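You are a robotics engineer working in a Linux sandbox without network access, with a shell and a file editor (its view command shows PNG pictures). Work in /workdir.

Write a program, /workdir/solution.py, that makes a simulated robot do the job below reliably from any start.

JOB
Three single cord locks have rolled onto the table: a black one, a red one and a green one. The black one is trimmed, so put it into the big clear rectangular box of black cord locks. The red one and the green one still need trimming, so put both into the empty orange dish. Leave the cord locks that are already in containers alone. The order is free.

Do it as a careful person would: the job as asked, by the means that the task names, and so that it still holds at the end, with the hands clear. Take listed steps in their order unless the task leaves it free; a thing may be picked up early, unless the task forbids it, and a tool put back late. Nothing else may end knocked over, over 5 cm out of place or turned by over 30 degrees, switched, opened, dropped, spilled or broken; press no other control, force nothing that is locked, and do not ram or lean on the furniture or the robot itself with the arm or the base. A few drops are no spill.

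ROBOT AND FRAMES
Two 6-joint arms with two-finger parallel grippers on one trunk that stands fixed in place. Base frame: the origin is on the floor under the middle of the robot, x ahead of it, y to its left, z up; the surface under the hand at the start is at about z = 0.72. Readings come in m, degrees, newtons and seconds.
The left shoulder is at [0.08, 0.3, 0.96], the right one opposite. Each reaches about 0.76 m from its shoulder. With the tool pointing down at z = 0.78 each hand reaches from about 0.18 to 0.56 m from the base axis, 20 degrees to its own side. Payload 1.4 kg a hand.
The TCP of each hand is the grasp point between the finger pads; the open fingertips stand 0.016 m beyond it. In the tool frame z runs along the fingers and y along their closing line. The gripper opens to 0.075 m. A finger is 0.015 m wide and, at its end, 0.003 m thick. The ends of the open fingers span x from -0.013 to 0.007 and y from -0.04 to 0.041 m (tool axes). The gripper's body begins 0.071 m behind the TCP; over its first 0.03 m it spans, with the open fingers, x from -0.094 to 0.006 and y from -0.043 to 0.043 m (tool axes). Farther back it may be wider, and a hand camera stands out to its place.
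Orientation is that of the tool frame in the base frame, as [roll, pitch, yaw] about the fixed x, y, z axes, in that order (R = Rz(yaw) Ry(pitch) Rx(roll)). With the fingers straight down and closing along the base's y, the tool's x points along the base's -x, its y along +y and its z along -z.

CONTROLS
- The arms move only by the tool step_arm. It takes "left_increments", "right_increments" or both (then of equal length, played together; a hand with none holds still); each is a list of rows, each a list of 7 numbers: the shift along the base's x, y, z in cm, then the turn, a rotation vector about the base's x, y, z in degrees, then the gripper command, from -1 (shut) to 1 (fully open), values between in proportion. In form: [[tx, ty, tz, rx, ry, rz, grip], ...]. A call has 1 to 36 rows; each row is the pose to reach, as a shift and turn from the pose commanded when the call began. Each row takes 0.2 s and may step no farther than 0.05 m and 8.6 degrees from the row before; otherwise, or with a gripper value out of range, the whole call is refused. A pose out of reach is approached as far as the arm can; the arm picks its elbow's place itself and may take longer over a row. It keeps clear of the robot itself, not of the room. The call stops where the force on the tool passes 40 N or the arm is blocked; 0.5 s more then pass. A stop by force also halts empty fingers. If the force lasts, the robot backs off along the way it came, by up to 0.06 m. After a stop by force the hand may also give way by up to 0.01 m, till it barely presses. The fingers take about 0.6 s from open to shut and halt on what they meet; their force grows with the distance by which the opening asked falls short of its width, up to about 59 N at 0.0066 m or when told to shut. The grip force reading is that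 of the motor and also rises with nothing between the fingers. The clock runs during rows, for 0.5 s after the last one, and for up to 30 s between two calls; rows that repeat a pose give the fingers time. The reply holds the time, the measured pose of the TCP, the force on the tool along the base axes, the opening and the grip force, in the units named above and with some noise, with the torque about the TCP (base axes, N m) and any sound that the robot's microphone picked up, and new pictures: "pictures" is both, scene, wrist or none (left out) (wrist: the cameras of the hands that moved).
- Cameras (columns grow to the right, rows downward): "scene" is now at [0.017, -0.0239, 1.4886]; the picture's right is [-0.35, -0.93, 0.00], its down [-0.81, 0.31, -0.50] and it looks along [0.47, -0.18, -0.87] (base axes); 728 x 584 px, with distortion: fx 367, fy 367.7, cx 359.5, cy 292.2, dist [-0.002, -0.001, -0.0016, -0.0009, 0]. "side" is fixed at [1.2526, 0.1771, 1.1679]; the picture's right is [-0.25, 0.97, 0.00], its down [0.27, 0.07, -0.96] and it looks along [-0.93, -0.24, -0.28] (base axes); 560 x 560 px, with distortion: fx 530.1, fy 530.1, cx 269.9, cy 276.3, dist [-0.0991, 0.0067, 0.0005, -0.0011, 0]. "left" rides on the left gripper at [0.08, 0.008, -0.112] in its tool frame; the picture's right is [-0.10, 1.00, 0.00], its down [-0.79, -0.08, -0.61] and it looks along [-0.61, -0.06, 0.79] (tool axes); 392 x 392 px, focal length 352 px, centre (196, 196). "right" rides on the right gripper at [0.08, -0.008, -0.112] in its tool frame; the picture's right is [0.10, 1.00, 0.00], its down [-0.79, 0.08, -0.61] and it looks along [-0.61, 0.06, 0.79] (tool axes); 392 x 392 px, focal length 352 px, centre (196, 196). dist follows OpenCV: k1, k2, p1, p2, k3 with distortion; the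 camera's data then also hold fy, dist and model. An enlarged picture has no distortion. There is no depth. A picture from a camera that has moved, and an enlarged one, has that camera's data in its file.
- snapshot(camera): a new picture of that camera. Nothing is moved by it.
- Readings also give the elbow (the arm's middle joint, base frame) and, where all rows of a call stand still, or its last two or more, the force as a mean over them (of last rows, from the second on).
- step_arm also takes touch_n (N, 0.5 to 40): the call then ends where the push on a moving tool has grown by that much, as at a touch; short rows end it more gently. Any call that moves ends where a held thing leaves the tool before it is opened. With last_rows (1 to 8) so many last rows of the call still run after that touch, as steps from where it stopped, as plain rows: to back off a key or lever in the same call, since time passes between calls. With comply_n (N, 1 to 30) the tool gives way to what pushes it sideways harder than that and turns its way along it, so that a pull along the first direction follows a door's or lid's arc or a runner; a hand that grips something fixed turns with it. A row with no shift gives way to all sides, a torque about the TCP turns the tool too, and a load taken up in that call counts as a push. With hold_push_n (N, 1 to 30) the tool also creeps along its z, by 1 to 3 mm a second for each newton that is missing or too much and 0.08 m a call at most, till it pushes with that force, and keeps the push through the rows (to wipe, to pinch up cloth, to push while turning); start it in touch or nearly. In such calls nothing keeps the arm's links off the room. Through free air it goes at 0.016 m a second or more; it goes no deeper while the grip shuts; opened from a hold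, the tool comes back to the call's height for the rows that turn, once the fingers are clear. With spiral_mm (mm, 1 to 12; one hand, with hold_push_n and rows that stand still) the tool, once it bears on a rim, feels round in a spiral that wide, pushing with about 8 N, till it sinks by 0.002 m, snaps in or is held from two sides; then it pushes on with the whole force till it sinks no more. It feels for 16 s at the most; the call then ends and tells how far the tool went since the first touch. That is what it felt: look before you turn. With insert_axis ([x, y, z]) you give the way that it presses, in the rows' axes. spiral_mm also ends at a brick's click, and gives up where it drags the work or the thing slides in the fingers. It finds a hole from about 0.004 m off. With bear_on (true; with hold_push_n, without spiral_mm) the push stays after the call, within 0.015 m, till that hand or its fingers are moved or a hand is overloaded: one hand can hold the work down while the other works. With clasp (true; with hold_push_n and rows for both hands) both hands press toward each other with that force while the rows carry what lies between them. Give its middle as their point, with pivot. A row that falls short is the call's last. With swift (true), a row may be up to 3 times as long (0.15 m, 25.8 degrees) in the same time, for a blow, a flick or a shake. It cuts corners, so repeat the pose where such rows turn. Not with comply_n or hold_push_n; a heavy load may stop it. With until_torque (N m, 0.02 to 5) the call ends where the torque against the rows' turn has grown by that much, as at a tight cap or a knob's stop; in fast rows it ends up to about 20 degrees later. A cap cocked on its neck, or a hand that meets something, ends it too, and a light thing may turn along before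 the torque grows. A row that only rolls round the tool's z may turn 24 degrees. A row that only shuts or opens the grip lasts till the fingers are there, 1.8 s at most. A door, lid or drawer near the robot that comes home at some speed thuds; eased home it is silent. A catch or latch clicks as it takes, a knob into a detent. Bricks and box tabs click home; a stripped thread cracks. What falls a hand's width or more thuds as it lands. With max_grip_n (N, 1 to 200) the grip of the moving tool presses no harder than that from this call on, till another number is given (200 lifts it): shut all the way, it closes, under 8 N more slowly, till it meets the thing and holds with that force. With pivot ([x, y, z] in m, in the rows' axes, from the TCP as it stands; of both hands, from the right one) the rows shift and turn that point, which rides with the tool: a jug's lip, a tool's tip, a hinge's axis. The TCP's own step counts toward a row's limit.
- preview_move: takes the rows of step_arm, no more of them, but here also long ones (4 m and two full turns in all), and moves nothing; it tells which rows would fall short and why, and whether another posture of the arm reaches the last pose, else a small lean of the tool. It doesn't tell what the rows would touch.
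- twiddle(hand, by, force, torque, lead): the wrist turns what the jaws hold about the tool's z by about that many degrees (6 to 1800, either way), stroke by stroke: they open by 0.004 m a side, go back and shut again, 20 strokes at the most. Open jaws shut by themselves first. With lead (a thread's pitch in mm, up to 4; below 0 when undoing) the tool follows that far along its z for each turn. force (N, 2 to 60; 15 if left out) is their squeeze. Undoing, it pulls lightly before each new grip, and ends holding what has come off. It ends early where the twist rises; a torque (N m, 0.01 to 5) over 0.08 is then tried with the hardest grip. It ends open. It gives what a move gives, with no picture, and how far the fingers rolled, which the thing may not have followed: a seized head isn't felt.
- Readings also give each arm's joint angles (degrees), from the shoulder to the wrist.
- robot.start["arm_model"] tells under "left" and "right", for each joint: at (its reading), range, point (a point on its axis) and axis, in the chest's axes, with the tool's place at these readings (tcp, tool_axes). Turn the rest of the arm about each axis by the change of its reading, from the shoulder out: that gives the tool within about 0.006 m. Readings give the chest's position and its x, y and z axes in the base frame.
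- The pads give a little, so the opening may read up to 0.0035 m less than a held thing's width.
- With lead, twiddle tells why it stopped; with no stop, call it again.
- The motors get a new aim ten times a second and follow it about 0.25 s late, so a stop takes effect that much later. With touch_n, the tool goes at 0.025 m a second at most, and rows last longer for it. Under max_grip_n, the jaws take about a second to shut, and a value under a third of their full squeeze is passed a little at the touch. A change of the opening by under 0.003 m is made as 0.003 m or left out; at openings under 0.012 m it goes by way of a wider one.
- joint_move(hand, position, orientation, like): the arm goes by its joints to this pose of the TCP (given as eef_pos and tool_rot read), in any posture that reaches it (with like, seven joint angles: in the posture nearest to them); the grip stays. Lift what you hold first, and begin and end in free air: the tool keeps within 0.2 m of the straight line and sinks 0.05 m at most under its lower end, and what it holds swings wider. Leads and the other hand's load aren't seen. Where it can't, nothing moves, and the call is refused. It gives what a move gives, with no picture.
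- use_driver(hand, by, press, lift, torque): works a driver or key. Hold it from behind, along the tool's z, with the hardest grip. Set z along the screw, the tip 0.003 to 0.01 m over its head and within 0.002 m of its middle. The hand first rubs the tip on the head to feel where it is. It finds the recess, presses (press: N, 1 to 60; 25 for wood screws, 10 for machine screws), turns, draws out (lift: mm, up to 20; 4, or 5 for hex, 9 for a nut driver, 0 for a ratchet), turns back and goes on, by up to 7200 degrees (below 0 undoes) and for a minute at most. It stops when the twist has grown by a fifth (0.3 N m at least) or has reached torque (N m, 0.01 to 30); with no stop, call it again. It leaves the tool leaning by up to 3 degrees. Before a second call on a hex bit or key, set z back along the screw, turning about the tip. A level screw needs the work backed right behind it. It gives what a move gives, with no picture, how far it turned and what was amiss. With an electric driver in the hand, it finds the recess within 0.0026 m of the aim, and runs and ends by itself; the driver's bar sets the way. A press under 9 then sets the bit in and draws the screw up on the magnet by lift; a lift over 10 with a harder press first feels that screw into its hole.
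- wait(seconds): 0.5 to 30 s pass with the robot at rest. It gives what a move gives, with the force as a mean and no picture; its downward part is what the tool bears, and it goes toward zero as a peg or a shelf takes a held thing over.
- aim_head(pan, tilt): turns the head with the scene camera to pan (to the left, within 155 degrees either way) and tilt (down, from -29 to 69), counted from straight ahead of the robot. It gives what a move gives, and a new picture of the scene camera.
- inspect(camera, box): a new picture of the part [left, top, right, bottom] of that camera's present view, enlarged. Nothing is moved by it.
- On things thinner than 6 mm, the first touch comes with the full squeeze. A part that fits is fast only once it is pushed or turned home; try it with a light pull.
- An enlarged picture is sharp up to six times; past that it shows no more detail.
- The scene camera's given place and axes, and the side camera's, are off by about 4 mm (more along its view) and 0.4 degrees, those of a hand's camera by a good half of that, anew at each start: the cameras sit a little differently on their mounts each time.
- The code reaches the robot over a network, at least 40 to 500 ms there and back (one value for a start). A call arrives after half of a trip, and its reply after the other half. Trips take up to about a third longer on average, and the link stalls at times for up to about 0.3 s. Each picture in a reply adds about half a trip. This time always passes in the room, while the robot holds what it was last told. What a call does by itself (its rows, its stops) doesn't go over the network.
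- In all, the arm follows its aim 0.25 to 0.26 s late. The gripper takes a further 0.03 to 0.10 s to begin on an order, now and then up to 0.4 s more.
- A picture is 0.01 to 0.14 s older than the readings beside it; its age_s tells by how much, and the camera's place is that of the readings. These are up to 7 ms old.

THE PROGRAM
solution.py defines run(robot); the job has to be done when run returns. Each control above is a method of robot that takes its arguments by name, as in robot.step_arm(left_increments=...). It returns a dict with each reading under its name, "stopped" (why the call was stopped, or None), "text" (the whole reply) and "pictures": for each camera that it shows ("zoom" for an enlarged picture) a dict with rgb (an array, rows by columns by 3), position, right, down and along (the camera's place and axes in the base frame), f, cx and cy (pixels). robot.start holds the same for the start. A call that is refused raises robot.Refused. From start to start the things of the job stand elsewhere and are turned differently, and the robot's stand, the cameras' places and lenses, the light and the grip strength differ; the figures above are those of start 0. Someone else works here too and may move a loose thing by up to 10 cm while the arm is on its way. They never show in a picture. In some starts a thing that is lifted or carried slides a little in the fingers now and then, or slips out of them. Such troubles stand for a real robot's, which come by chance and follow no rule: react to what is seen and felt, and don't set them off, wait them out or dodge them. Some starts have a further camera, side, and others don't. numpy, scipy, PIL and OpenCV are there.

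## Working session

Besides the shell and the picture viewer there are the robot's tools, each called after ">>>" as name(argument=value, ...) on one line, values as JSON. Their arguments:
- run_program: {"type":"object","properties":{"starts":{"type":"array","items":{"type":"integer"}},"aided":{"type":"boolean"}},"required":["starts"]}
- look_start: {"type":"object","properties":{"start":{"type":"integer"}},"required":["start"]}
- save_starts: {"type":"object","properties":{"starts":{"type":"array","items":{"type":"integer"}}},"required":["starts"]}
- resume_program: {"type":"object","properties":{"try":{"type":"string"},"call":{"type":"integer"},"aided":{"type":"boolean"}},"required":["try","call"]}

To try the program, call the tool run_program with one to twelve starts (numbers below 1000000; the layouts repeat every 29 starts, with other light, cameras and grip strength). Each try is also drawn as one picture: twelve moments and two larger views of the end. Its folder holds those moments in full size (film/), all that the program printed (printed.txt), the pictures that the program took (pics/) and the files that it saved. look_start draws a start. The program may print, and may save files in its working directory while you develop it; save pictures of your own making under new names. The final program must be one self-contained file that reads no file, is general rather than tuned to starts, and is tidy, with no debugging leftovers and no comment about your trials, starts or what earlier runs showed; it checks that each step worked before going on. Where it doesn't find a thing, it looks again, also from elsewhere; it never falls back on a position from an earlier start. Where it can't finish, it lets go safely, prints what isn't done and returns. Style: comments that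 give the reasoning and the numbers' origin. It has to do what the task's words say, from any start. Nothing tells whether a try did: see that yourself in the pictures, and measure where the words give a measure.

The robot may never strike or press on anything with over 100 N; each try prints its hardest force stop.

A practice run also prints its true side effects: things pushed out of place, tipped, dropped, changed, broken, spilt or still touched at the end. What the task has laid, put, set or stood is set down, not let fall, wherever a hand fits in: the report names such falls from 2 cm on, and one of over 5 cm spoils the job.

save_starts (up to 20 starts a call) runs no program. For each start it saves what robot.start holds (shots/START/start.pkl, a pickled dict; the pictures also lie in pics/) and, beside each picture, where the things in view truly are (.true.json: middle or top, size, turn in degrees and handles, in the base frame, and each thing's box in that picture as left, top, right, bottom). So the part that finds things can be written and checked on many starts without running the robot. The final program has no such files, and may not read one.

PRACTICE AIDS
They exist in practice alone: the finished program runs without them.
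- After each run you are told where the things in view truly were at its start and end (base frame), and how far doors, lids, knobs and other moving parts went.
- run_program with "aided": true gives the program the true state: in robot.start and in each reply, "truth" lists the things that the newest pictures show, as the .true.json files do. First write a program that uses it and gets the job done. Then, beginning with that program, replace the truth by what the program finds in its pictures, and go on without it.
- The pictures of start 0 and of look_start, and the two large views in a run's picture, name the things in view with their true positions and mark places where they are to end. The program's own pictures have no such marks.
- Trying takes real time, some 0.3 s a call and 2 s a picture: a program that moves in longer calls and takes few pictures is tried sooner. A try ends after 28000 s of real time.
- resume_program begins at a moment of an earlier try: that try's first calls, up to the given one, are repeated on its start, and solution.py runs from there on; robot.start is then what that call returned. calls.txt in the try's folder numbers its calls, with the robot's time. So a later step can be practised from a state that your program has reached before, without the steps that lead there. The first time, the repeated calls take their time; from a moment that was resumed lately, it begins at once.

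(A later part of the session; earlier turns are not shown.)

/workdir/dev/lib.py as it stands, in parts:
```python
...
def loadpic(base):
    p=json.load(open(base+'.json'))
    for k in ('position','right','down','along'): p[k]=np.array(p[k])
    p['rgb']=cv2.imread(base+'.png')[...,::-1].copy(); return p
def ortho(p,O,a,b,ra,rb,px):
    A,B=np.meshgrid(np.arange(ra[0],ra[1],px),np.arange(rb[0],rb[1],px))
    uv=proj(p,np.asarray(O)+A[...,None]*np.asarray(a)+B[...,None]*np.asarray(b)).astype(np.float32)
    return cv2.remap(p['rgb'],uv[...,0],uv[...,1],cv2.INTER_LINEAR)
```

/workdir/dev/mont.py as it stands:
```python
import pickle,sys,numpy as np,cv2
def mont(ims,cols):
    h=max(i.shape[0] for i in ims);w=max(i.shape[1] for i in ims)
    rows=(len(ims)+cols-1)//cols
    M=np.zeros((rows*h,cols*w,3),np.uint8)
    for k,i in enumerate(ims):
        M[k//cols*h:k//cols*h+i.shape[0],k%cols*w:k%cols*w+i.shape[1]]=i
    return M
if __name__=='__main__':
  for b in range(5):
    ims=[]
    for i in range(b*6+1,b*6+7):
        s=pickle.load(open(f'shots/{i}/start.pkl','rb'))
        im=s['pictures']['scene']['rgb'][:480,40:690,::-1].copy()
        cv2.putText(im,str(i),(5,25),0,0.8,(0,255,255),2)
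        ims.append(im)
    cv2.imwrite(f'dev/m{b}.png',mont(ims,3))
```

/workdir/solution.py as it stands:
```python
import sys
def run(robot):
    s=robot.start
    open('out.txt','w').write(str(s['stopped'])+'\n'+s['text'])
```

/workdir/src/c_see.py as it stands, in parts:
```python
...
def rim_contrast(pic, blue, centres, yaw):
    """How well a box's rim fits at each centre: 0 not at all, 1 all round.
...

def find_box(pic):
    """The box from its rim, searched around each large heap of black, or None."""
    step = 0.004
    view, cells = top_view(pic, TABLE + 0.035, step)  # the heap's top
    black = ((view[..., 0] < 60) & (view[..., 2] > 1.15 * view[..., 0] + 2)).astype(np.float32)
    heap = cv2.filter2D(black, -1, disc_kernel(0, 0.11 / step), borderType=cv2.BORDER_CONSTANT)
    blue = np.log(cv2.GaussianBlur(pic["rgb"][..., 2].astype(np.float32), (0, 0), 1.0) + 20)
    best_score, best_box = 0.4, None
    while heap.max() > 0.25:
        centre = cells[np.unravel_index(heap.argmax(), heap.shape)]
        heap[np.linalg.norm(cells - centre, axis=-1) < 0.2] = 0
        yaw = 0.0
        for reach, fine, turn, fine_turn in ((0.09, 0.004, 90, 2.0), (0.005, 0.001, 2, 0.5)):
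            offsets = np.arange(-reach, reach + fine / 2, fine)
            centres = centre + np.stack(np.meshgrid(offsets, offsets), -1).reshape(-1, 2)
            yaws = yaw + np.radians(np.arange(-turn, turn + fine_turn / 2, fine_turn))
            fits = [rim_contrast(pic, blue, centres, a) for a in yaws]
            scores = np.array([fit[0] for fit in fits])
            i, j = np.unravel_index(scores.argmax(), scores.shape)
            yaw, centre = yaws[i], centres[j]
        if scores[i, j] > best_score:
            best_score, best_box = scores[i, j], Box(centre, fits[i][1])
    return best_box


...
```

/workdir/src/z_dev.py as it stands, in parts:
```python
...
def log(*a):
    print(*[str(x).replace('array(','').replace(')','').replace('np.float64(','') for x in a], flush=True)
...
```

```bash
cd /workdir && cat src/f_job.py src/z_dev.py dev/build.py dev/lg.sh
```

```text
# ------------------------------------------------------------------------ job

HEAD_AIMS = ((-5, 57), (20, 50), (-30, 50))  # pan, tilt: the usual one takes in the whole table
ROUNDS = 14  # four are needed when nothing goes amiss


class Job:
    def __init__(self, robot):
        self.robot = robot
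        self.arms = [Arm(robot, side) for side in SIDE]
        self.head = self.head_aim = self.room = None
        self.stood = []  # x, y of all that was seen standing on the table
        self.open = set(COLOURS)  # the locks that are not known to be in place
        self.last_over_box = False  # the black lock was lost where it could only fall into the box

    # Looking

    def aim_head(self, aim):
        if aim != self.head_aim:
            self.head = self.robot.aim_head(pan=aim[0], tilt=aim[1])["pictures"]["scene"]
            self.head_aim = aim

    def head_zoom(self, points, margin):
        return enlarge(self.robot, "scene", self.head, self.head["rgb"].shape, points, margin)

    def overview(self):
        (x0, y0), (x1, y1) = TABLE_AREA
        return self.head_zoom(at_height([[x0, y0], [x0, y1], [x1, y0], [x1, y1]], TABLE), 0.0)

    def find_locks(self, pic, zoom, wanted, by_head):
        """Add the wanted locks to the room: each dark spot of a wide picture gets a close look."""
        room = self.room
        spots = [(colour, xy) for colour, xy in loose_spots(pic) if self.may_be_loose(pic, xy)]
        log("  spots", [(c, xy * 1000) for c, xy in spots])  # DEV
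        for colour in sorted(wanted - {lock.colour for lock in room.locks}):
            for xy in [xy for seen, xy in spots if seen == colour][:4]:
                guess = room.resting(xy)
                close = zoom(guess[None], 0.05)
                middle = find_lock(close, guess, LOCK_R, colour)
                if middle is None:
                    continue
                # Its size tells whether it lies at the table's height.
                sight = middle - close["position"]
                scale = (guess[2] - close["position"][2]) / sight[2]
                log("  close", colour, scale)  # DEV
                if abs(scale - 1) < 0.13:
                    pos = close["position"] + scale * sight
                    room.locks.append(Lock(colour, pos, plunger_azimuth(close, middle, colour), by_head))
                    break

    def may_be_loose(self, pic, xy):
        """Within an arm's reach, and not one of the heap in the box."""
        on_heap = xy + (pic["position"][:2] - xy) * 0.03 / (pic["position"][2] - TABLE)
        in_box = self.room.box.outside(np.array([xy, on_heap])).min() < -BOX_RIM
        return not in_box and min(np.linalg.norm(xy - turret(side)[:2]) for side in SIDE) < 0.76

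    def survey(self):
        """Find dish, box and locks afresh, with the arms out of the way."""
        dish = box = None
        for aim in HEAD_AIMS:
            self.aim_head(aim)
            pic = self.overview()
            dish = find_dish(pic) if dish is None else dish
            box = box or find_box(pic)
            if dish is not None and box:
                break
        else:
            raise Setback("the dish or the box is not to be seen")
        self.room = room = Room(dish, box, [])
        self.stood += [*box.corners(0.02), *(dish + DISH_FLOOR_R * circle(12))]
        room.table = ConvexHull(self.stood)
        wanted = self.open | {"red", "green"}
        self.find_locks(pic, self.head_zoom, wanted, True)
        for aim in HEAD_AIMS[::-1]:
            if len(room.locks) < len(wanted):
                self.aim_head(aim)
                self.find_locks(self.overview(), self.head_zoom, wanted, True)
        self.aim_head(HEAD_AIMS[0])
        for arm in self.arms:
            if len(room.locks) < len(wanted):
                self.search_from_hand(arm, wanted)
        self.stood += [lock.pos[:2] for lock in room.locks]
        room.table = ConvexHull(self.stood)
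        placed = {lock.colour for lock in room.locks if lock.colour != "black" and room.in_dish(lock.pos)}
        self.open = wanted - placed
        if self.last_over_box and all(lock.colour != "black" for lock in room.locks):
            self.open.discard("black")
        log("survey dish", dish * 1000, "box", box.centre * 1000, np.degrees(np.arctan2(*box.axes[0, ::-1])), [(l.colour, l.pos * 1000, l.plunger) for l in room.locks], self.open)  # DEV

    def containers_moved(self):
        """Someone else may shift the dish or the box while a hand is on its way."""
        room, pic = self.room, self.overview()
        dish, box = find_dish(pic), find_box(pic, room.box)
        log("  now dish", None if dish is None else (dish - room.dish) * 1000, "box", box and (box.centre - room.box.centre) * 1000)  # DEV
        moved = False
        if dish is not None and np.linalg.norm(dish - room.dish) > 0.012:
            for lock in room.locks:
                if room.in_dish(lock.pos):
                    lock.pos = lock.pos + at_height(dish - room.dish, 0)
            room.dish, moved = dish, True
        if box and abs(box.outside(room.box.corners())).max() > 0.012:
            room.box, moved = box, True
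        return moved

    def search_from_hand(self, arm, wanted):
        """Look down from a hand, for locks that a rim hides from the head."""
        for inward in (0, 25, 50):
            azimuth = -SIDE[arm.side] * inward
            pos = turret(arm.side) + 0.3 * in_plane(np.radians(azimuth), 0.0)
            travel(arm, self.room, (pos, attitude(azimuth, -10, 0)[0]))
            pic = self.robot.inspect(camera=arm.side, box=[0, 0, arm.size[1], arm.size[0]])["pictures"]["zoom"]
            self.find_locks(arm.camera(pic), arm.zoom, wanted, False)
            if len(self.room.locks) == len(wanted):
                break
        self.park(arm)

    def sight(self, arm, lock, expected, reach):
        """The lock in tool axes, from the hand's camera; the view also calibrates the arm."""
        pos, rot = arm.pose
        tips = pos + np.array([[0, -arm.gap / 2, TIP], [0, arm.gap / 2, TIP]]) @ rot.T
        pic = arm.zoom(np.vstack([tips, expected + (reach + 0.004) * circle(8) @ rot.T[:2]]), 0.014)
        arm.check_mount(pic)
        found = find_lock(arm.camera(pic), expected, reach, lock.colour)
        log("  sight", lock.colour, None if found is None else (found - expected) * 1000)  # DEV
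        if found is None or np.linalg.norm(found - expected) > 1.5 * reach:
            # Had it been moved a little before, that went into the calibration.
            arm.sightings.pop(lock, None)
            arm.calibrate()
            raise Setback(f"the {lock.colour} lock is no longer where it was")
        pos, rot = arm.pose
        in_tool = (found - pos) @ rot
        if lock.by_head:
            arm.sightings.setdefault(lock, []).append((arm.reading, in_tool - arm.mount_error))
            arm.calibrate()
        log("  in tool", in_tool * 1000, "errors", np.degrees(arm.errors[:6]), arm.errors[6:] * 1000, "resid", (arm.pose[0] + arm.pose[1] @ in_tool - lock.pos) * 1000)  # DEV
        return in_tool

    # Moving

    def park(self, arm):
        """High and turned outward, where the arm hides nothing from the head."""
        azimuth = 28 * SIDE[arm.side]
        pos = at_height(turret(arm.side) + 0.33 * in_plane(np.radians(azimuth), 0.0), TABLE + 0.2)
        goal = (pos, attitude(azimuth, 0, 0)[0])
        if np.linalg.norm(arm.pose[0] - pos) < 0.04:
            return
        if self.room:
            travel(arm, self.room, goal)
        else:
            raised = (at_height(arm.pose[0], pos[2]), arm.pose[1])
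            arm.follow(np.vstack([arm.line(arm.pose, raised), arm.line(raised, goal)]))

    def hover(self, arm, lock):
        """Plan a grasp and go to where its approach begins, unless the hand is about there."""
        grasp = plan_grasp(arm, self.room, lock)
        log(" grasp", arm.side, show(arm, self.room, grasp, lock))  # DEV
        if grasp.pos is None:
            raise Setback(f"no room or reach to grasp the {lock.colour} lock")
        goal = (grasp.pos - BACK_OFF * grasp.rot[:, 2], grasp.rot)
        if np.linalg.norm(arm.pose[0] - goal[0]) > 0.04 or dot(arm.pose[1], goal[1]).sum() < 2.9:  # 18 degrees
            travel(arm, self.room, goal)
        return grasp

    def pick(self, arm, lock):
        """Take a lock; gives the grasp and the lock's place in tool axes."""
        arm.set_gap(OPEN_GAP)
        self.hover(arm, lock)
        in_tool = self.sight(arm, lock, lock.pos, 0.03)
        target = arm.pose[0] + arm.pose[1] @ in_tool
        if not lock.by_head:
            lock.pos = target
        self.containers_moved()
        grasp = self.hover(arm, lock)  # anew, now that the arm's true reach is known
        arm.go(target - grasp.rot @ (grip_points(grasp.rot) + 0.03 * UP), grasp.rot)
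        for back_off in (0.01, 0, 0, 0, None):
            in_tool = self.sight(arm, lock, target, 0.012)
            pos, rot = arm.pose
            target, grip = pos + rot @ in_tool, grip_points(rot)
            # The pads are 11 mm wide at their end, which is 4 mm past the ball's middle.
            if back_off is None or (abs(in_tool - grip) < [0.0022, 0.003, 0.0016]).all():
                break
            arm.creep(grip + back_off * UP, target, 0.002 if back_off else 0.001)
        arm.set_gap(0.0)
        if not arm.holds:
            raise Setback(f"the fingers missed the {lock.colour} lock")
        return Plan(0.0, pos, rot, target), in_tool * [1, 0, 1]

    def carry(self, arm, lock, plan, above):
        """Bring the held lock to that height above its place."""
        travel(arm, self.room, arm.at_ease(plan.pos + above * UP, plan.rot), lock, carrying=True)
        if not arm.holds:
            raise Setback(f"the {lock.colour} lock slipped out")

    def set_down(self, arm, plan, grip):
        """Lower the lock from above its place till it bears, and let go."""
        arm.creep(grip, plan.spot - 0.001 * UP, 0.002)
        pos, rot = arm.pose
        log("  down by", (pos + rot @ grip - plan.spot) * 1000)  # DEV
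        if (pos + rot @ grip)[2] > FLOOR + LOCK_MID + 0.042:
            raise Setback("the hand met something on its way down")
        if arm.push_up > 4:  # fingers that open under load would drag the dish along
            arm.step([[0, 0, 0.5, 0, 0, 0]])
        arm.set_gap(RELEASE_GAP)

    def to_dish(self, arm, lock, grasp, grip):
        self.containers_moved()
        for _ in range(3):
            plan = plan_dish(arm, self.room, lock, grasp, grip)
            log(" dish", show(arm, self.room, plan, lock))  # DEV
            if plan.pos is None:
                raise Setback("no room or reach in the dish")
            self.carry(arm, lock, plan, 0.05)
            if not self.containers_moved():
                return self.set_down(arm, plan, grip)
        raise Setback("the dish does not stay put")

    def to_box(self, arm, lock, grasp, grip):
        self.containers_moved()
        for _ in range(3):
            plan = plan_box(arm, self.room, grip)
            log(" box", show(arm, self.room, plan, lock, RELEASE_GAP))  # DEV
            if plan.pos is None:
                raise Setback("no room or reach in the box")
            try:
                self.carry(arm, lock, plan, BOX_TOP + 0.035 - plan.spot[2])
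            finally:
                self.last_over_box = self.room.box.outside(arm.pose[0]) < 0
            if not self.containers_moved():
                arm.go(plan.pos + 0.045 * UP, plan.rot)
                self.set_down(arm, plan, grip)
                return self.open.discard("black")
        raise Setback("the box does not stay put")

    def to_table(self, arm, lock, grasp, grip):
        self.containers_moved()
        taker = self.arms[1 - self.arms.index(arm)]
        plan = plan_relay(arm, taker, self.room, lock, grasp, grip)
        log(" relay", show(arm, self.room, plan, lock))  # DEV
        if plan.pos is None:
            raise Setback("no free spot that both arms reach")
        self.carry(arm, lock, plan, 0.03)
        self.set_down(arm, plan, grip)

    # Deciding

    def options(self, lock, grasps):
        """Each way to take a lock on toward its place, as (cost, arm, delivery)."""
        room = self.room
        if lock.colour == "black":
            nominal = grip_points(attitude(0, 20, 0)[0])
            boxes = [plan_box(arm, room, nominal).cost for arm in self.arms]
        for i, (arm, grasp) in enumerate(zip(self.arms, grasps)):
            if grasp.pos is None:
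                continue
            grip = grip_points(grasp.rot)
            if lock.colour != "black":
                yield grasp.cost + plan_dish(arm, room, lock, grasp, grip).cost, arm, self.to_dish
                continue
            yield grasp.cost + boxes[i], arm, self.to_box
            if boxes[1 - i] < boxes[i]:
                relay = plan_relay(arm, self.arms[1 - i], room, lock, grasp, grip)
                yield grasp.cost + relay.cost + boxes[1 - i], arm, self.to_table

    def choose(self):
        """The lock that is easiest to grasp comes next: each one gone leaves more room for the rest."""
        waiting = [(lock, [plan_grasp(arm, self.room, lock) for arm in self.arms])
                   for lock in self.room.locks if lock.colour in self.open]
        for lock, grasps in sorted(waiting, key=lambda entry: cheapest(entry[1]).cost):
            options = sorted(self.options(lock, grasps), key=lambda option: option[0])
            log("options", lock.colour, [(round(float(c), 1), a.side, d.__name__) for c, a, d in options])  # DEV
            if options and np.isfinite(options[0][0]):
                return lock, *options[0][1:]
        raise Setback("no lock is both seen and within reach")

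    def move_one(self):
        lock, arm, deliver = self.choose()
        grasp, grip = self.pick(arm, lock)
        try:
            deliver(arm, lock, grasp, grip)
        except Setback:
            if arm.holds:
                self.carry(arm, lock, grasp, 0.03)
                self.set_down(arm, grasp, grip)
            raise

    def clear_hands(self):
        for arm in self.arms:
            if arm.holds:
                arm.creep(TIP * UP, at_height(arm.pose[0], TABLE), 0.02)
            if arm.grip < -0.9:
                arm.set_gap(RELEASE_GAP)
            self.park(arm)


def run(robot):
    job = Job(robot)
    for rounds_left in range(ROUNDS, -1, -1):
        try:
            job.clear_hands()
            job.survey()
            if not job.open or not rounds_left:
                break
            job.move_one()
        except (Setback, robot.Refused) as setback:
            print("Setback:", setback)
    if job.open:
        print("Not done: the", " and the ".join(sorted(job.open)), "cord lock could not be put in place.")
    else:
        print("Done: the black cord lock is in the box, the red and the green one are in the dish.")


import sys, pickle, time, traceback
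np.set_printoptions(suppress=True, linewidth=220, precision=1, floatmode='fixed')
def log(*a):
    print(*[str(x).replace('array(','').replace(')','').replace('np.float64(','') for x in a], flush=True)
def show(arm, room, plan, lock, gap=OPEN_GAP):
    if plan.pos is None: return 'none'
    i = np.abs(ATTITUDES - plan.rot).sum((1, 2)).argmin()
    q, b = arm.joints(plan.pos, plan.rot)
    return 'cost %.1f spot %s az %.0f lean %.0f incl %.0f beyond %.1f clear %.1f q %s' % (plan.cost, plan.spot * 1000, AZIMUTH[i], LEAN[i], INCLINE[i], b * 1000, 1000 * room.clearance(arm, q[None], gap, lock)[0], np.degrees(q).round())
_run = run
ROUNDS = 8
def run(robot):
    out = sys.stdout
    sys.stdout = open('out.txt', 'w')
    try:
        _run(robot)
    except Exception:
        traceback.print_exc(file=sys.stdout)
    sys.stdout.flush(); sys.stdout = out
    print(''.join(l for l in open('out.txt') if l.startswith(('Setback', 'Done', 'Not done', 'Traceback')))[-400:])
import sys,glob
def source(dev):
    s=''.join(open(f).read() if i==0 else '\n'+open(f).read() for i,f in enumerate(sorted(glob.glob('/workdir/src/[a-y]_*.py'))))
    if dev: return s+open('/workdir/src/z_dev.py').read()
    return ''.join(l for l in s.splitlines(True) if not l.rstrip().endswith('# DEV'))
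if __name__=='__main__':
    open('/workdir/solution.py','w').write(source('final' not in sys.argv))
#!/bin/bash
# compact log
grep -v "   step\|spots\|close\|   go \|mount\|  sight [a-z]* \[" $1/out.txt | sed -e 's/ q \[.*//' -e 's/errors \[/e[/' -e 's/  */ /g' | cut -c1-${2:-170}
```

```bash
cd /workdir && python3 - <<'E'
import re
s=open('src/c_see.py').read()
s=s.replace('''def find_box(pic):
    """The box from its rim, searched around each large heap of black, or None."""
''','''def find_box(pic, known=None):
    """The box from its rim, searched around each large heap of black, or None.

    A known box is kept unless the rim fits far better elsewhere: an arm may hide half of it.
    """
''')
s=s.replace('''    best_score, best_box = 0.4, None
    while heap''','''    best_score, best_box = 0.4, None
    if known:
        score = rim_contrast(pic, blue, known.centre[None], np.arctan2(*known.axes[0, ::-1]))[0][0]
        log("   known box", score * 100)  # DEV
        if score > 0.35:
            return known
    while heap''')
s=s.replace('''A known box is kept unless the rim fits far better elsewhere: an arm may hide half of it.''','''A known box is kept while a good part of its rim still fits: an arm may hide the rest.''')
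open('src/c_see.py','w').write(s)
E
python3 dev/build.py; ls runs | tail -3; ls start0/pics
```

```text
014_start5
015_start5
016_start5
000_left.json
000_left.png
000_right.json
000_right.png
000_scene.json
000_scene.png
000_side.json
000_side.png
```

View /workdir/start0/pics/000_scene.png

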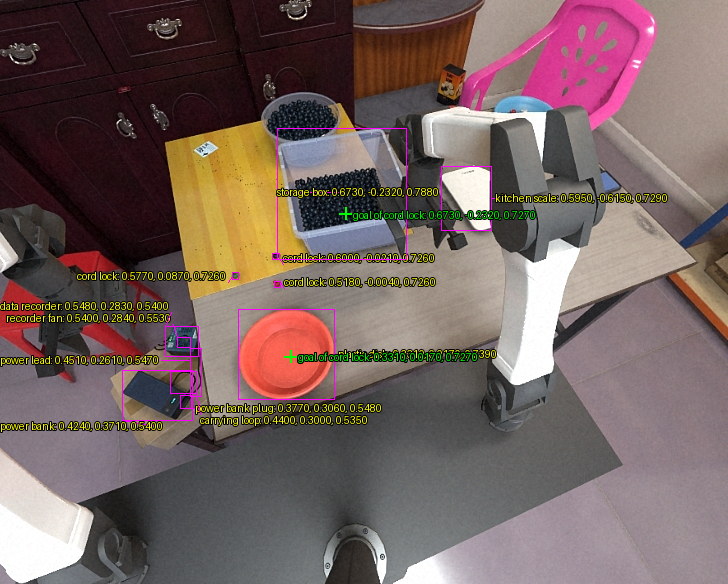

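>>> run_program(starts=[5], aided=true)

```text
start 5: the program ran to its end; ended at 351 s after 249 calls; force stops 0; side effects: none; picture: runs/017_start5/film.png
truly, at the start (base frame, m): cord lock middle [0.587, 0.103, 0.726], turned 122.0 degrees; storage box middle [0.693, -0.192, 0.788], turned -174.0 degrees; cord lock middle [0.571, 0.031, 0.726], turned 97.0 degrees; plastic dish middle [0.351, -0.039, 0.739], turned -138.0 degrees; cord lock middle [0.518, 0.092, 0.726], turned -45.0 degrees; kitchen scale tare button middle [0.509, -0.57, 0.739], slid to -0.0 (shut 0.0, open 0.002); kitchen scale middle [0.595, -0.515, 0.729], turned -90.0 degrees; red cord lock plunger middle [0.57, 0.038, 0.726], slid to -0.0 (shut 0.0, open 0.003); power lead middle [0.451, 0.361, 0.547]; record key middle [0.512, 0.367, 0.561], slid to -0.0 (shut 0.0, open 0.001); power bank plug middle [0.377, 0.406, 0.548], turned 136.0 degrees; recorder plug middle [0.543, 0.34, 0.55], turned 156.0 degrees; carrying loop middle [0.44, 0.4, 0.535]; recorder fan middle [0.54, 0.384, 0.553], turned to 0.0 degrees (shut 0.0, open 360.0); data recorder middle [0.548, 0.383, 0.54], turned 156.0 degrees; power bank middle [0.424, 0.471, 0.54], turned 136.0 degrees
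truly, at the end (base frame, m): cord lock middle [0.693, -0.201, 0.756], turned 95.0 degrees; storage box middle [0.693, -0.192, 0.788], turned -174.0 degrees; cord lock middle [0.33, -0.033, 0.731], turned 83.0 degrees; plastic dish middle [0.339, -0.019, 0.739], turned -138.0 degrees; cord lock middle [0.324, -0.009, 0.73], turned -67.0 degrees; kitchen scale tare button middle [0.509, -0.57, 0.739], slid to -0.0 (shut 0.0, open 0.002); kitchen scale middle [0.595, -0.515, 0.729], turned -90.0 degrees; sanding block middle [0.55, -0.665, 0.735], turned -178.0 degrees; power bank plug middle [0.377, 0.406, 0.548], turned 136.0 degrees; rubber stamp middle [0.525, -0.745, 0.759], turned -180.0 degrees; power bank middle [0.424, 0.471, 0.54], turned 136.0 degrees; power lead middle [0.451, 0.361, 0.547]; carrying loop middle [0.44, 0.4, 0.535]; record key middle [0.512, 0.367, 0.561], slid to -0.0 (shut 0.0, open 0.001); recorder fan middle [0.54, 0.384, 0.553], turned to 0.0 degrees (shut 0.0, open 360.0); recorder plug middle [0.543, 0.34, 0.55], turned 156.0 degrees
truly, parts that move: kitchen scale tare button slides from 0 (shut) to 2 (open) mm: -0 at the start, -0 to -0 on the way, -0 at the end; red cord lock plunger slides from 0 (shut) to 3 (open) mm: -0 at the start, -0 to -0 on the way, -0 at the end; record key slides from 0 (shut) to 1 (open) mm: -0 at the start, -0 to -0 on the way, -0 at the end; recorder fan turns from 0 (shut) to 360 (open) degrees: 0 at the start, 0 to 0 on the way, 0 at the end; green cord lock plunger slides from 0 (shut) to 3 (open) mm: -0 at the start, -0 to -0 on the way, -0 at the end; black cord lock plunger slides from 0 (shut) to 3 (open) mm: -0 at the start, -0 to -0 on the way, -0 at the end; power bank key slides from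 0 (shut) to 1 (open) mm: -0 at the start, -0 to -0 on the way, -0 at the end
Setback: the left arm did not get where it was sent
Setback: the left arm did not get where it was sent
Setback: the right arm did not get where it was sent
Done: the black cord lock is in the box, the red and the green one are in the dish.
```

```bash
cd /workdir && dev/lg.sh runs/017_start5 | head -120; grep -n -B4 "Setback" runs/017_start5/out.txt | cut -c1-200
```

```text
survey dish [344.0 -40.0] box [ 686.0 -189.0] 6.5 [('black', [581.4, 103.9, 726.4], 120.0, ('green', [511.9, 92.7, 726.4], 316.0, ('red', [565.4, 31.4, 726.4], 96.0] {'gr
options green [(1.0, 'left', 'to_dish', (3.3, 'right', 'to_dish']
 grasp left cost 0.1 spot [511.9 92.7 726.4] az -30 lean 10 incl 0 beyond -37.1 clear 31.9
 travel left height 921.5 clear 156.75384965077802
 in tool [-11.9 -3.0 90.7] e[-0.1 0.1 -0.2 -0.9 -0.4 -0.2] [-4.8 10.0 3.4] resid [ 0.4 -0.4 -0.8]
 known box 96.731415
 now dish [0.0 0.0] box [0.0 0.0]
 grasp left cost 0.1 spot [511.9 92.7 726.4] az -30 lean 10 incl 0 beyond -28.7 clear 31.9
 in tool [ 2.4 -1.2 35.9] e[-0.1 0.2 0.1 -4.1 -1.6 0.2] [12.3 7.9 -1.2] resid [-0.1 -0.1 1.8]
 in tool [-1.0 1.2 20.3] e[-0.1 0.1 0.3 -3.8 -1.6 0.2] [10.2 8.8 -2.0] resid [ 0.4 -0.2 0.9]
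 in tool [ 1.3 0.6 11.4] e[-0.1 0.1 0.3 -3.8 -1.7 0.1] [ 9.9 9.2 -2.5] resid [ 0.3 -0.3 0.8]
 known box 96.7425
 now dish [0.0 0.0] box [0.0 0.0]
 dish cost 0.9 spot [328.4 -24.4 730.4] az -45 lean 10 incl 0 beyond -110.7 clear 20.0
 travel left height 806.8720649788721 clear 33.19881402003122
 known box 96.53623
 now dish [-2.0 0.0] box [0.0 0.0]
 down by [-0.7 0.1 -0.5]
 travel left height 920.0000000000001 clear 146.0495946222923
Setback: the left arm did not get where it was sent
 travel left height 919.9999999999999 clear 146.3349034793826
survey dish [330.0 -20.0] box [ 686.0 -189.0] 6.5 [('black', [581.4, 103.8, 726.4], 120.0, ('green', [318.2, -12.9, 730.4], 292.0, ('red', [565.4, 31.4, 726.4], 96.0] {'r
options black [(2.9, 'left', 'to_table', (5.1, 'right', 'to_box', (inf, 'left', 'to_box']
 grasp left cost 0.5 spot [581.4 103.8 726.4] az -45 lean 25 incl 0 beyond -43.8 clear 40.1
 travel left height 920.6551277503971 clear 168.58611867674966
 in tool [ 6.4 -4.4 88.9] e[ 0.2 0.4 0.9 -3.8 -1.6 0.3] [ 4.7 10.2 -6.2] resid [ 0.0 -1.4 -1.4]
 known box 96.50559
 now dish [0.0 0.0] box [0.0 0.0]
 grasp left cost 0.3 spot [581.4 103.8 726.4] az -45 lean 25 incl 0 beyond -38.5 clear 40.1
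 in tool [ 5.4 0.1 37.3] e[ 0.1 0.3 1.0 -4.1 -1.4 0.7] [ 5.6 9.1 -6.0] resid [-0.4 -0.5 0.9]
 in tool [ 2.0 1.3 21.6] e[ 0.1 0.1 1.2 -4.2 -1.2 1.3] [ 5.0 8.2 -6.1] resid [-0.0 0.2 1.5]
 in tool [ 0.5 -0.1 11.8] e[ 0.1 0.0 1.5 -4.3 -1.2 1.5] [ 4.2 8.2 -6.6] resid [ 0.1 -0.7 1.4]
 known box 96.71674
 now dish [0.0 0.0] box [0.0 0.0]
 relay cost 1.6 spot [500.0 25.0 726.4] az 30 lean 25 incl 0 beyond -42.5 clear 31.6
 travel left height 789.9999999999999 clear 31.595148083240517
 down by [ 2.3 -2.3 1.2]
 travel left height 920.0 clear 87.25380031540179
Setback: the left arm did not get where it was sent
 travel left height 919.9999999999998 clear 104.90899554934283
survey dish [330.0 -20.0] box [ 686.0 -189.0] 6.5 [('black', [486.8, 31.6, 726.4], 192.0, ('red', [565.4, 31.4, 726.4], 96.0, ('green', [318.7, -16.4, 730.4], 292.0] {'re
options black [(1.3, 'right', 'to_box', (1.7, 'left', 'to_table', (inf, 'left', 'to_box']
 grasp right cost 0.3 spot [486.8 31.6 726.4] az 30 lean 20 incl 0 beyond -37.8 clear 38.5
 travel right height 919.9999999999999 clear 71.87209899261069
 in tool [ 5.0 -15.2 97.3] e[0.3 0.4 0.5 2.2 0.7 0.2] [-20.8 -6.3 1.1] resid [ 0.4 0.1 -0.7]
 known box 46.544136
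 now dish [0.0 0.0] box [0.0 0.0]
 grasp right cost 0.3 spot [486.8 31.6 726.4] az 30 lean 25 incl 0 beyond -39.2 clear 33.9
 in tool [ 1.1 0.3 35.0] e[ 0.3 -0.1 1.4 2.5 0.2 -0.3] [-26.7 -7.4 -1.7] resid [0.3 0.3 1.7]
 in tool [-0.0 1.5 23.3] e[ 0.3 -0.4 2.0 3.0 0.5 -0.3] [-30.8 -11.4 -3.1] resid [0.7 1.1 0.7]
 in tool [ 2.4 0.4 12.5] e[ 0.2 -0.5 2.5 2.8 0.7 -0.4] [-31.6 -13.0 -4.7] resid [0.2 0.7 0.8]
 known box 68.87601
 now dish [0.0 0.0] box [0.0 0.0]
 box cost 2.8 spot [ 702.6 -200.4 742.4] az -60 lean 25 incl 35 beyond -8.4 clear 19.5
 travel right height 915.1624905821047 clear 42.21536912834556
 known box 80.69379
 now dish [0.0 0.0] box [0.0 0.0]
 down by [1.8 0.9 0.5]
 travel right height 919.9999999999998 clear 44.89971151129689
Setback: the right arm did not get where it was sent
 travel right height 919.9999999999999 clear 44.95320024315752
survey dish [330.0 -20.0] box [ 687.0 -189.0] 6.5 [('green', [318.2, -12.9, 730.4], 292.0, ('red', [565.4, 31.4, 726.4], 96.0] {'red'}
options red [(2.3, 'left', 'to_dish', (9.5, 'right', 'to_dish']
 grasp left cost 0.8 spot [565.4 31.4 726.4] az -68 lean 30 incl 0 beyond -29.3 clear 33.1
 travel left height 917.9899064018571 clear 122.90116188609598
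 in tool [ 5.3 -1.9 87.2] e[ 0.3 0.2 1.7 -4.4 -1.2 1.6] [ 2.5 7.5 -8.2] resid [-1.1 -0.6 -1.3]
 known box 95.47528
 now dish [0.0 0.0] box [0.0 0.0]
 grasp left cost 0.5 spot [565.4 31.4 726.4] az -68 lean 30 incl 0 beyond -27.9 clear 33.1
 in tool [ 3.3 -0.3 37.5] e[ 0.3 0.0 2.0 -4.7 -1.1 1.8] [ 2.8 6.7 -8.8] resid [-1.6 0.2 1.7]
 in tool [-0.3 2.4 22.1] e[ 0.3 -0.1 2.4 -5.0 -1.1 2.0] [ 1.7 6.9 -10.0] resid [-1.1 -0.0 1.2]
 in tool [ 1.4 0.2 12.0] e[ 0.3 -0.1 2.2 -4.7 -1.2 1.8] [ 2.3 7.3 -8.7] resid [-1.1 -1.0 0.7]
 known box 95.455864
 now dish [0.0 0.0] box [0.0 0.0]
 dish cost 1.8 spot [345.6 -35.6 730.4] az -38 lean 15 incl -7 beyond -115.9 clear 18.8
 travel left height 807.2588739016965 clear 32.305576386927214
 known box 92.779305
 now dish [0.0 0.0] box [0.0 0.0]
 down by [-0.5 0.4 0.9]
 travel left height 919.9999999999995 clear 144.6232786648053
 travel left height 959.9999999999998 clear 277.9674532107869
 travel left height 963.6808507364912 clear 205.3368666019783
 travel left height 963.117094011655 clear 190.12645974390517
 travel left height 962.8738567276602 clear 189.79551184647943
survey dish [332.0 -20.0] box [ 687.0 -189.0] 6.5 [('red', [324.2, -33.1, 730.4], 88.0, ('green', [315.1, 0.1, 730.4], 292.0] set(
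Done: the black cord lock is in the box, the red and the green one are in the dish.
86-   step left 5 [327.8 -38.3 744.0] gap 0.0244 0.0 F [2.8, -2.7, 4.3] el 102.0 
87-  travel left height 920.0000000000001 clear 146.0495946222923
88-   go left by [ -0.0   0.0 178.8]
89-   step left 17 [310.0 -13.7 896.1] gap 0.0244 0.0 F [-0.9, 0.4, -3.3] el 88.4 
90:Setback: the left arm did not get where it was sent
--
171-   step left 5 [503.4   7.3 743.2] gap 0.0244 0.0 F [2.3, -1.1, 3.5] el 73.5 
172-  travel left height 920.0 clear 87.25380031540179
173-   go left by [ -0.0   0.0 180.9]
174-   step left 18 [485.6  22.0 897.5] gap 0.0244 0.0 F [-4.5, 2.6, -1.9] el 54.6 
175:Setback: the left arm did not get where it was sent
--
259-   step right 5 [ 710.7 -195.3  738.9] gap 0.0244 0.1 F [1.9, 0.8, 2.9] el 47.0 
260-  travel right height 919.9999999999998 clear 44.89971151129689
261-   go right by [-18.7  -3.0 167.1]
262-   step right 16 [ 679.3 -201.6  868.8] gap 0.0244 0.1 F [-6.1, -1.3, -3.2] el 47.9 
263:Setback: the right arm did not get where it was sent
```

View /workdir/runs/017_start5/film.png

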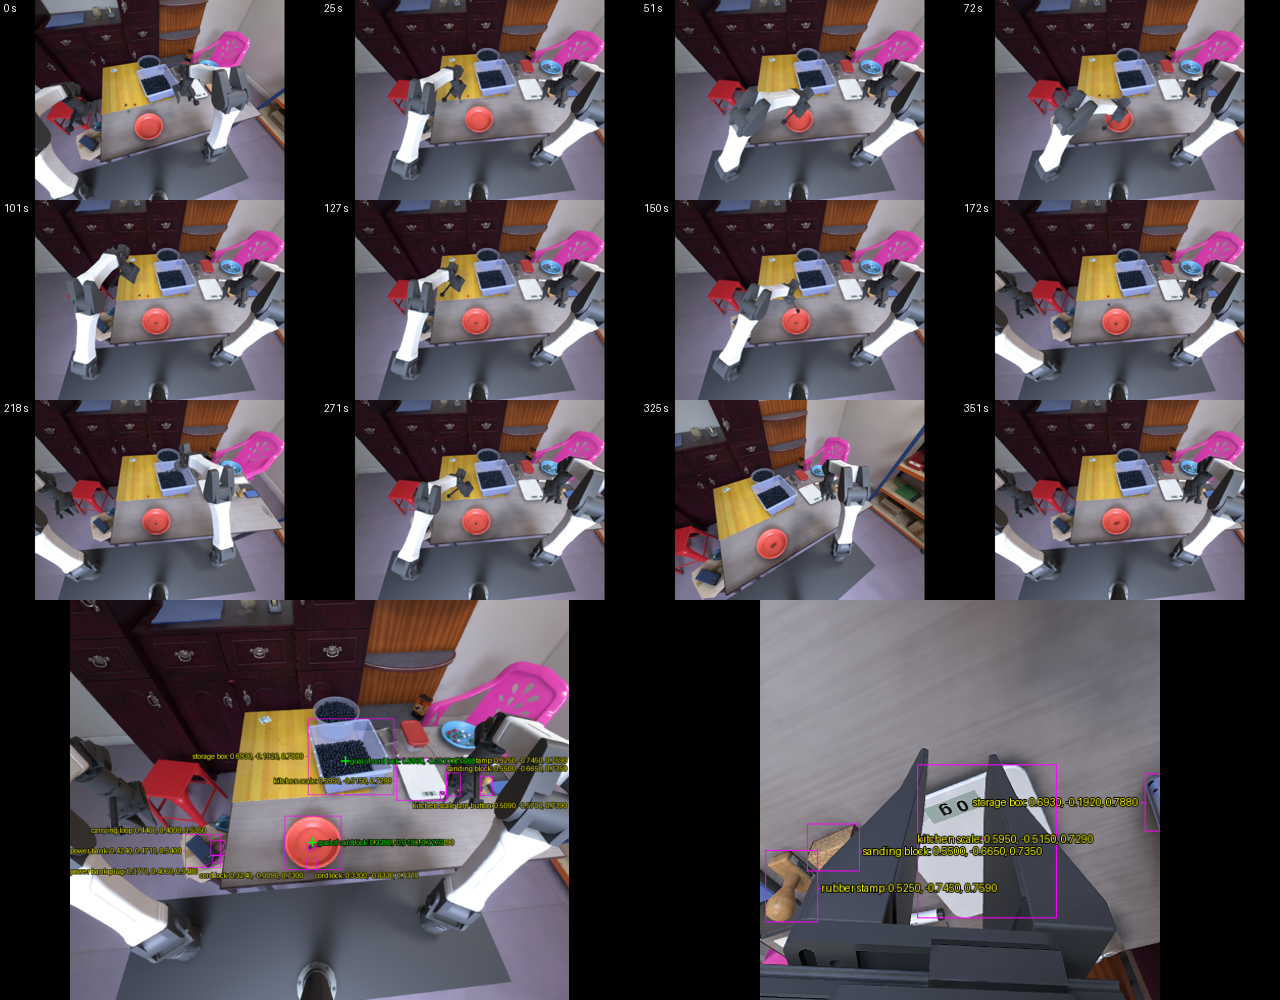

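```bash
cd /workdir && sed -n '66,92p;158,175p;240,266p' runs/017_start5/out.txt | cut -c1-150; head -5 runs/017_start5/calls.txt | cut -c1-300; ls runs/017_start5
```

```text
   step left 1 [330.0 -41.0 778.3] gap 0.0145 9.5 F [0.9, -0.1, 3.5] el 92.0 
   step left 1 [330.7 -40.2 775.1] gap 0.0145 9.0 F [0.8, -0.8, 1.5] el 92.3 
   step left 1 [330.6 -40.3 770.9] gap 0.0145 8.8 F [-1.3, 1.4, 1.9] el 92.4 
   step left 1 [329.7 -40.0 765.6] gap 0.0145 9.4 F [-1.9, 4.5, 2.8] el 92.9 
   step left 1 [329.6 -39.8 760.7] gap 0.0145 9.0 F [-3.0, 3.8, 1.5] el 92.9 
   step left 1 [329.1 -39.3 756.2] gap 0.0145 9.2 F [0.1, 0.4, 1.1] el 92.9 
   step left 1 [329.6 -38.6 751.5] gap 0.0145 9.3 F [-4.3, 4.9, 1.9] el 92.7 
   step left 1 [331.5 -40.7 747.0] gap 0.0145 9.9 F [-5.1, 4.9, 2.3] el 91.9 
   step left 1 [331.6 -42.6 745.1] gap 0.0145 9.3 F [-0.8, 1.0, 1.1] el 91.9 
   step left 1 [333.0 -43.3 744.5] gap 0.0145 9.1 F [-0.6, 0.8, 3.1] el 92.0 
   step left 1 [332.9 -43.7 744.0] gap 0.0145 8.8 F [3.1, -5.0, 3.8] el 93.1 
   step left 1 [332.4 -43.3 744.0] gap 0.0145 9.4 F [4.6, -4.4, 3.5] el 94.4 
   step left 1 [332.5 -42.8 744.0] gap 0.0145 9.3 F [2.9, -2.6, 3.8] el 95.6 
   step left 1 [332.0 -42.9 744.0] gap 0.0145 9.1 F [2.9, -3.8, 4.3] el 96.7 
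   step left 1 [332.0 -42.7 744.2] gap 0.0145 9.0 F [2.7, -4.9, 4.3] el 97.9 
   step left 1 [331.8 -42.5 744.3] gap 0.0145 9.4 F [3.9, -4.6, 4.1] el 99.0 
   step left 1 [331.6 -42.3 744.1] gap 0.0145 9.2 F [3.6, -4.3, 4.1] el 99.8 
   step left 1 [331.4 -41.4 744.3] gap 0.0145 8.8 F [3.4, -4.3, 3.8] el 101.0 
   step left 1 [328.8 -39.2 744.1] gap 0.0145 8.7 F [2.4, -2.9, 4.0] el 102.0 
  down by [-0.7  0.1 -0.5]
   step left 5 [327.8 -38.3 744.0] gap 0.0244 0.0 F [2.8, -2.7, 4.3] el 102.0 
  travel left height 920.0000000000001 clear 146.0495946222923
   go left by [ -0.0   0.0 178.8]
   step left 17 [310.0 -13.7 896.1] gap 0.0244 0.0 F [-0.9, 0.4, -3.3] el 88.4 
Setback: the left arm did not get where it was sent
  travel left height 919.9999999999999 clear 146.3349034793826
   go left by [ 0.0 -0.0 24.6]
   step left 1 [501.0  10.9 754.4] gap 0.0145 10.8 F [-1.4, 2.9, 1.0] el 64.7 
   step left 1 [500.5  10.5 749.9] gap 0.0145 8.8 F [-4.8, 4.2, 1.2] el 64.5 
   step left 1 [500.9  10.5 746.1] gap 0.0145 9.9 F [-5.1, 5.2, 1.8] el 64.3 
   step left 1 [502.5   9.7 742.8] gap 0.0145 9.7 F [-1.6, 1.0, 1.2] el 64.2 
   step left 1 [504.1   8.2 742.3] gap 0.0145 9.7 F [0.7, -1.0, 1.9] el 64.3 
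   step left 1 [503.9   7.8 742.1] gap 0.0145 9.7 F [6.2, -5.1, 4.8] el 65.4 
   step left 1 [503.7   8.4 742.2] gap 0.0145 9.7 F [4.7, -3.6, 3.5] el 67.3 
   step left 1 [503.3   8.5 742.3] gap 0.0145 10.5 F [5.0, -2.8, 4.8] el 68.8 
   step left 1 [503.2   8.9 742.3] gap 0.0145 9.9 F [4.2, -3.7, 5.1] el 70.5 
   step left 1 [502.6   9.2 742.3] gap 0.0145 9.9 F [4.3, -2.8, 5.2] el 71.9 
   step left 1 [502.3   9.1 742.2] gap 0.0145 10.1 F [5.1, -5.3, 5.7] el 72.9 
  down by [ 2.3 -2.3  1.2]
   step left 1 [502.0   8.9 742.8] gap 0.0145 9.7 F [6.2, -3.8, 2.8] el 73.5 
   step left 5 [503.4   7.3 743.2] gap 0.0244 0.0 F [2.3, -1.1, 3.5] el 73.5 
  travel left height 920.0 clear 87.25380031540179
   go left by [ -0.0   0.0 180.9]
   step left 18 [485.6  22.0 897.5] gap 0.0244 0.0 F [-4.5, 2.6, -1.9] el 54.6 
Setback: the left arm did not get where it was sent
   go right by [  23.7    4.5 -106.6]
   step right 12 [ 711.2 -196.8  786.5] gap 0.0145 7.5 F [-0.2, -0.1, 3.0] el 35.3 
   step right 1 [ 707.6 -197.3  779.4] gap 0.0145 6.9 F [-8.4, -1.0, 2.3] el 38.8 
   step right 1 [ 709.0 -196.0  774.5] gap 0.0145 7.7 F [-4.5, -0.9, 2.0] el 36.7 
   step right 1 [ 709.0 -195.5  769.4] gap 0.0145 7.7 F [-7.9, -1.6, 1.3] el 35.5 
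   step right 1 [ 710.9 -194.3  768.3] gap 0.0145 8.0 F [-12.7, -2.6, 2.9] el 35.3 
   step right 1 [ 710.3 -196.5  766.4] gap 0.0145 7.2 F [-6.8, 0.2, 1.9] el 38.0 
   step right 1 [ 709.6 -197.2  759.7] gap 0.0145 7.4 F [-14.7, -2.4, 2.7] el 37.9 
   step right 1 [ 710.3 -194.4  759.8] gap 0.0145 8.1 F [-9.5, -1.7, 2.9] el 38.4 
   step right 1 [ 711.3 -195.7  759.2] gap 0.0145 7.9 F [-5.4, -0.9, 2.6] el 39.7 
   step right 1 [ 710.1 -195.5  757.8] gap 0.0145 7.4 F [-1.7, 0.4, 1.9] el 42.0 
   step right 1 [ 709.4 -196.5  754.6] gap 0.0145 7.1 F [-2.1, -1.6, 2.9] el 43.3 
   step right 1 [ 709.5 -195.7  750.7] gap 0.0145 7.6 F [-2.5, 0.4, 2.7] el 43.4 
   step right 1 [ 708.4 -196.5  747.6] gap 0.0145 7.6 F [-2.8, -0.1, 3.1] el 44.8 
   step right 1 [ 707.8 -195.7  742.5] gap 0.0145 8.2 F [-1.3, 0.1, 3.0] el 44.9 
   step right 1 [ 709.5 -195.8  739.7] gap 0.0145 7.4 F [-4.7, -0.8, 3.7] el 44.4 
   step right 1 [ 709.8 -194.9  740.1] gap 0.0145 8.0 F [-2.1, -0.1, 3.9] el 44.8 
   step right 1 [ 709.8 -195.1  738.8] gap 0.0145 7.3 F [0.5, -0.4, 3.1] el 46.2 
  down by [1.8 0.9 0.5]
   step right 5 [ 710.7 -195.3  738.9] gap 0.0244 0.1 F [1.9, 0.8, 2.9] el 47.0 
  travel right height 919.9999999999998 clear 44.89971151129689
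   go right by [-18.7  -3.0 167.1]
   step right 16 [ 679.3 -201.6  868.8] gap 0.0244 0.1 F [-6.1, -1.3, -3.2] el 47.9 
Setback: the right arm did not get where it was sent
  travel right height 919.9999999999999 clear 44.95320024315752
   go right by [-6.0 -0.9 37.8]
   step right 6 [ 675.3 -202.7  906.3] gap 0.0244 0.1 F [-1.9, -0.1, -2.1] el 42.3 
1 3.0 s step_arm
2 5.8 s step_arm
3 7.1 s aim_head
4 7.3 s inspect
5 11.3 s inspect
calls.txt
film
film.png
out.txt
pics
printed.txt
solution.py
```

```bash
cd /workdir && ls runs/017_start5/pics | grep png | tr '\n' ' '; grep -n "" runs/017_start5/calls.txt | sed -n '140,185p' | cut -d: -f2 | tr '\n' ';'; cat dev/lib.py dev/mm.py
```

```text
000_left.png 000_right.png 000_scene.png 000_side.png 004_scene.png 005_zoom.png 006_zoom.png 007_zoom.png 008_zoom.png 014_zoom.png 015_zoom.png 017_zoom.png 023_zoom.png 034_zoom.png 037_zoom.png 043_zoom.png 079_zoom.png 080_zoom.png 082_zoom.png 083_zoom.png 088_zoom.png 089_zoom.png 093_zoom.png 103_zoom.png 109_zoom.png 111_zoom.png 143_zoom.png 144_zoom.png 145_zoom.png 146_scene.png 147_zoom.png 148_scene.png 149_zoom.png 150_zoom.png 151_scene.png 156_zoom.png 157_zoom.png 160_zoom.png 167_zoom.png 176_zoom.png 179_zoom.png 185_zoom.png 210_zoom.png 211_zoom.png 212_zoom.png 217_zoom.png 218_zoom.png 221_zoom.png 227_zoom.png 234_zoom.png 236_zoom.png 243_zoom.png 264_zoom.png 265_zoom.png 266_zoom.png 267_zoom.png 268_scene.png 269_zoom.png 270_scene.png 271_zoom.png 272_scene.png 273_zoom.png 276_zoom.png 278_zoom.png 280_zoom.png 281_zoom.png 140 195.2 s step_arm;141 196.1 s step_arm;142 196.2 s inspect;143 197.4 s step_arm;144 198.3 s step_arm;145 199.2 s step_arm;146 200.0 s step_arm;147 200.9 s step_arm;148 201.7 s step_arm;149 202.6 s step_arm;150 203.5 s step_arm;151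 203.6 s inspect;152 206.6 s step_arm;153 206.8 s inspect;154 212.1 s step_arm;155 213.8 s step_arm;156 217.7 s step_arm;157 219.6 s step_arm;158 219.8 s inspect;159 223.0 s step_arm;160 223.8 s step_arm;161 224.7 s step_arm;162 225.6 s step_arm;163 226.4 s step_arm;164 227.3 s step_arm;165 228.1 s step_arm;166 229.0 s step_arm;167 229.9 s step_arm;168 230.7 s step_arm;169 231.6 s step_arm;170 232.4 s step_arm;171 233.3 s step_arm;172 234.2 s step_arm;173 235.1 s step_arm;174 235.9 s step_arm;175 236.8 s step_arm;176 238.6 s step_arm;177 242.6 s step_arm;178 244.6 s step_arm;179 248.2 s step_arm;180 249.5 s step_arm;181 249.6 s inspect;182 253.7 s inspect;183 254.0 s inspect;184 257.5 s step_arm;185 262.3 s step_arm;import numpy as np,cv2,pickle,json
from scipy.spatial.transform import Rotation as Rot
def proj(p,X):
    d=np.asarray(X,float)-p['position']; z=d@p['along']
    x=(d@p['right'])/z; y=(d@p['down'])/z
    if 'dist' in p:
        k1,k2,p1,p2,k3=p['dist']; r2=x*x+y*y; s=1+k1*r2+k2*r2*r2+k3*r2**3
        x,y=x*s+2*p1*x*y+p2*(r2+2*x*x), y*s+p1*(r2+2*y*y)+2*p2*x*y
    return np.stack([p['cx']+p['f']*x, p['cy']+p.get('fy',p['f'])*y],-1)
def ray(p,uv):
    uv=np.asarray(uv,float)
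    d=p['along']+((uv[...,0:1]-p['cx'])/p['f'])*p['right']+((uv[...,1:2]-p['cy'])/p.get('fy',p['f']))*p['down']
    return d/np.linalg.norm(d,axis=-1,keepdims=True)
def onz(p,uv,z):
    d=ray(p,uv); return p['position']+d*((z-p['position'][2])/d[...,2:3])
def pose(o,h):
    return np.array(o[h+'_eef_pos']),Rot.from_euler('xyz',o[h+'_tool_rot'],degrees=True).as_matrix()
def loadpic(base):
    p=json.load(open(base+'.json'))
    for k in ('position','right','down','along'): p[k]=np.array(p[k])
    p['rgb']=cv2.imread(base+'.png')[...,::-1].copy(); return p
def ortho(p,O,a,b,ra,rb,px):
    A,B=np.meshgrid(np.arange(ra[0],ra[1],px),np.arange(rb[0],rb[1],px))
    uv=proj(p,np.asarray(O)+A[...,None]*np.asarray(a)+B[...,None]*np.asarray(b)).astype(np.float32)
    return cv2.remap(p['rgb'],uv[...,0],uv[...,1],cv2.INTER_LINEAR)
import sys,cv2
sys.path.insert(0,'/workdir/dev')
from mont import mont
out,cols,scale=sys.argv[1],int(sys.argv[2]),float(sys.argv[3])
ims=[]
for f in sys.argv[4:]:
    im=cv2.imread(f); im=cv2.resize(im,None,fx=scale,fy=scale,interpolation=cv2.INTER_AREA if scale<1 else cv2.INTER_CUBIC)
    cv2.putText(im,f.split('/')[-1][:-4],(3,14),0,0.45,(0,255,255),1); ims.append(im)
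cv2.imwrite(out,mont(ims,cols))
```

```bash
cd /workdir && python3 - <<'E'
import sys; sys.path.insert(0,'dev')
from lib import *
ims=[]
for n in ('005','143','185','210','264'):
    p=loadpic(f'runs/017_start5/pics/{n}_zoom')
    v=ortho(p,[0.686,-0.189,0.755],[0,-1,0],[-1,0,0],(-0.13,0.13),(-0.13,0.13),0.001)
    ims.append(np.clip((v.astype(float)/255)**0.6*330,0,255).astype(np.uint8)[...,::-1])
cv2.imwrite('/tmp/a.png',np.hstack(ims))
E
```

```text
(no output)
```

View /tmp/a.png

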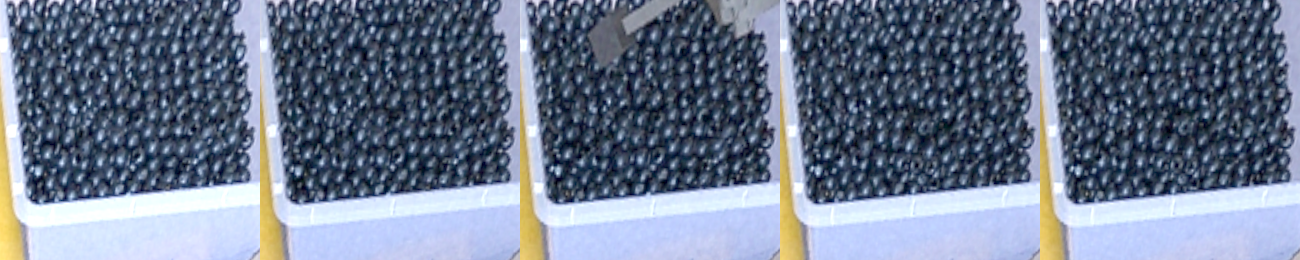

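```bash
cd /workdir && python3 - <<'E'
import sys; sys.path.insert(0,'dev')
from lib import *
ims=[]
for n in ('143','210'):
    p=loadpic(f'runs/017_start5/pics/{n}_zoom')
    v=ortho(p,[0.70,-0.189,0.755],[0,-1,0],[-1,0,0],(-0.14,0.14),(-0.14,0.14),0.0006)
    ims.append(np.clip((v.astype(float)/255)**0.6*330,0,255).astype(np.uint8)[...,::-1])
d=cv2.GaussianBlur(np.abs(ims[0].astype(np.float32)-ims[1]).mean(-1),(0,0),2)
ims.append(np.repeat(np.clip(d*6,0,255).astype(np.uint8)[...,None],3,-1))
cv2.imwrite('/tmp/a.png',np.hstack(ims))
E
```

```text
(no output)
```

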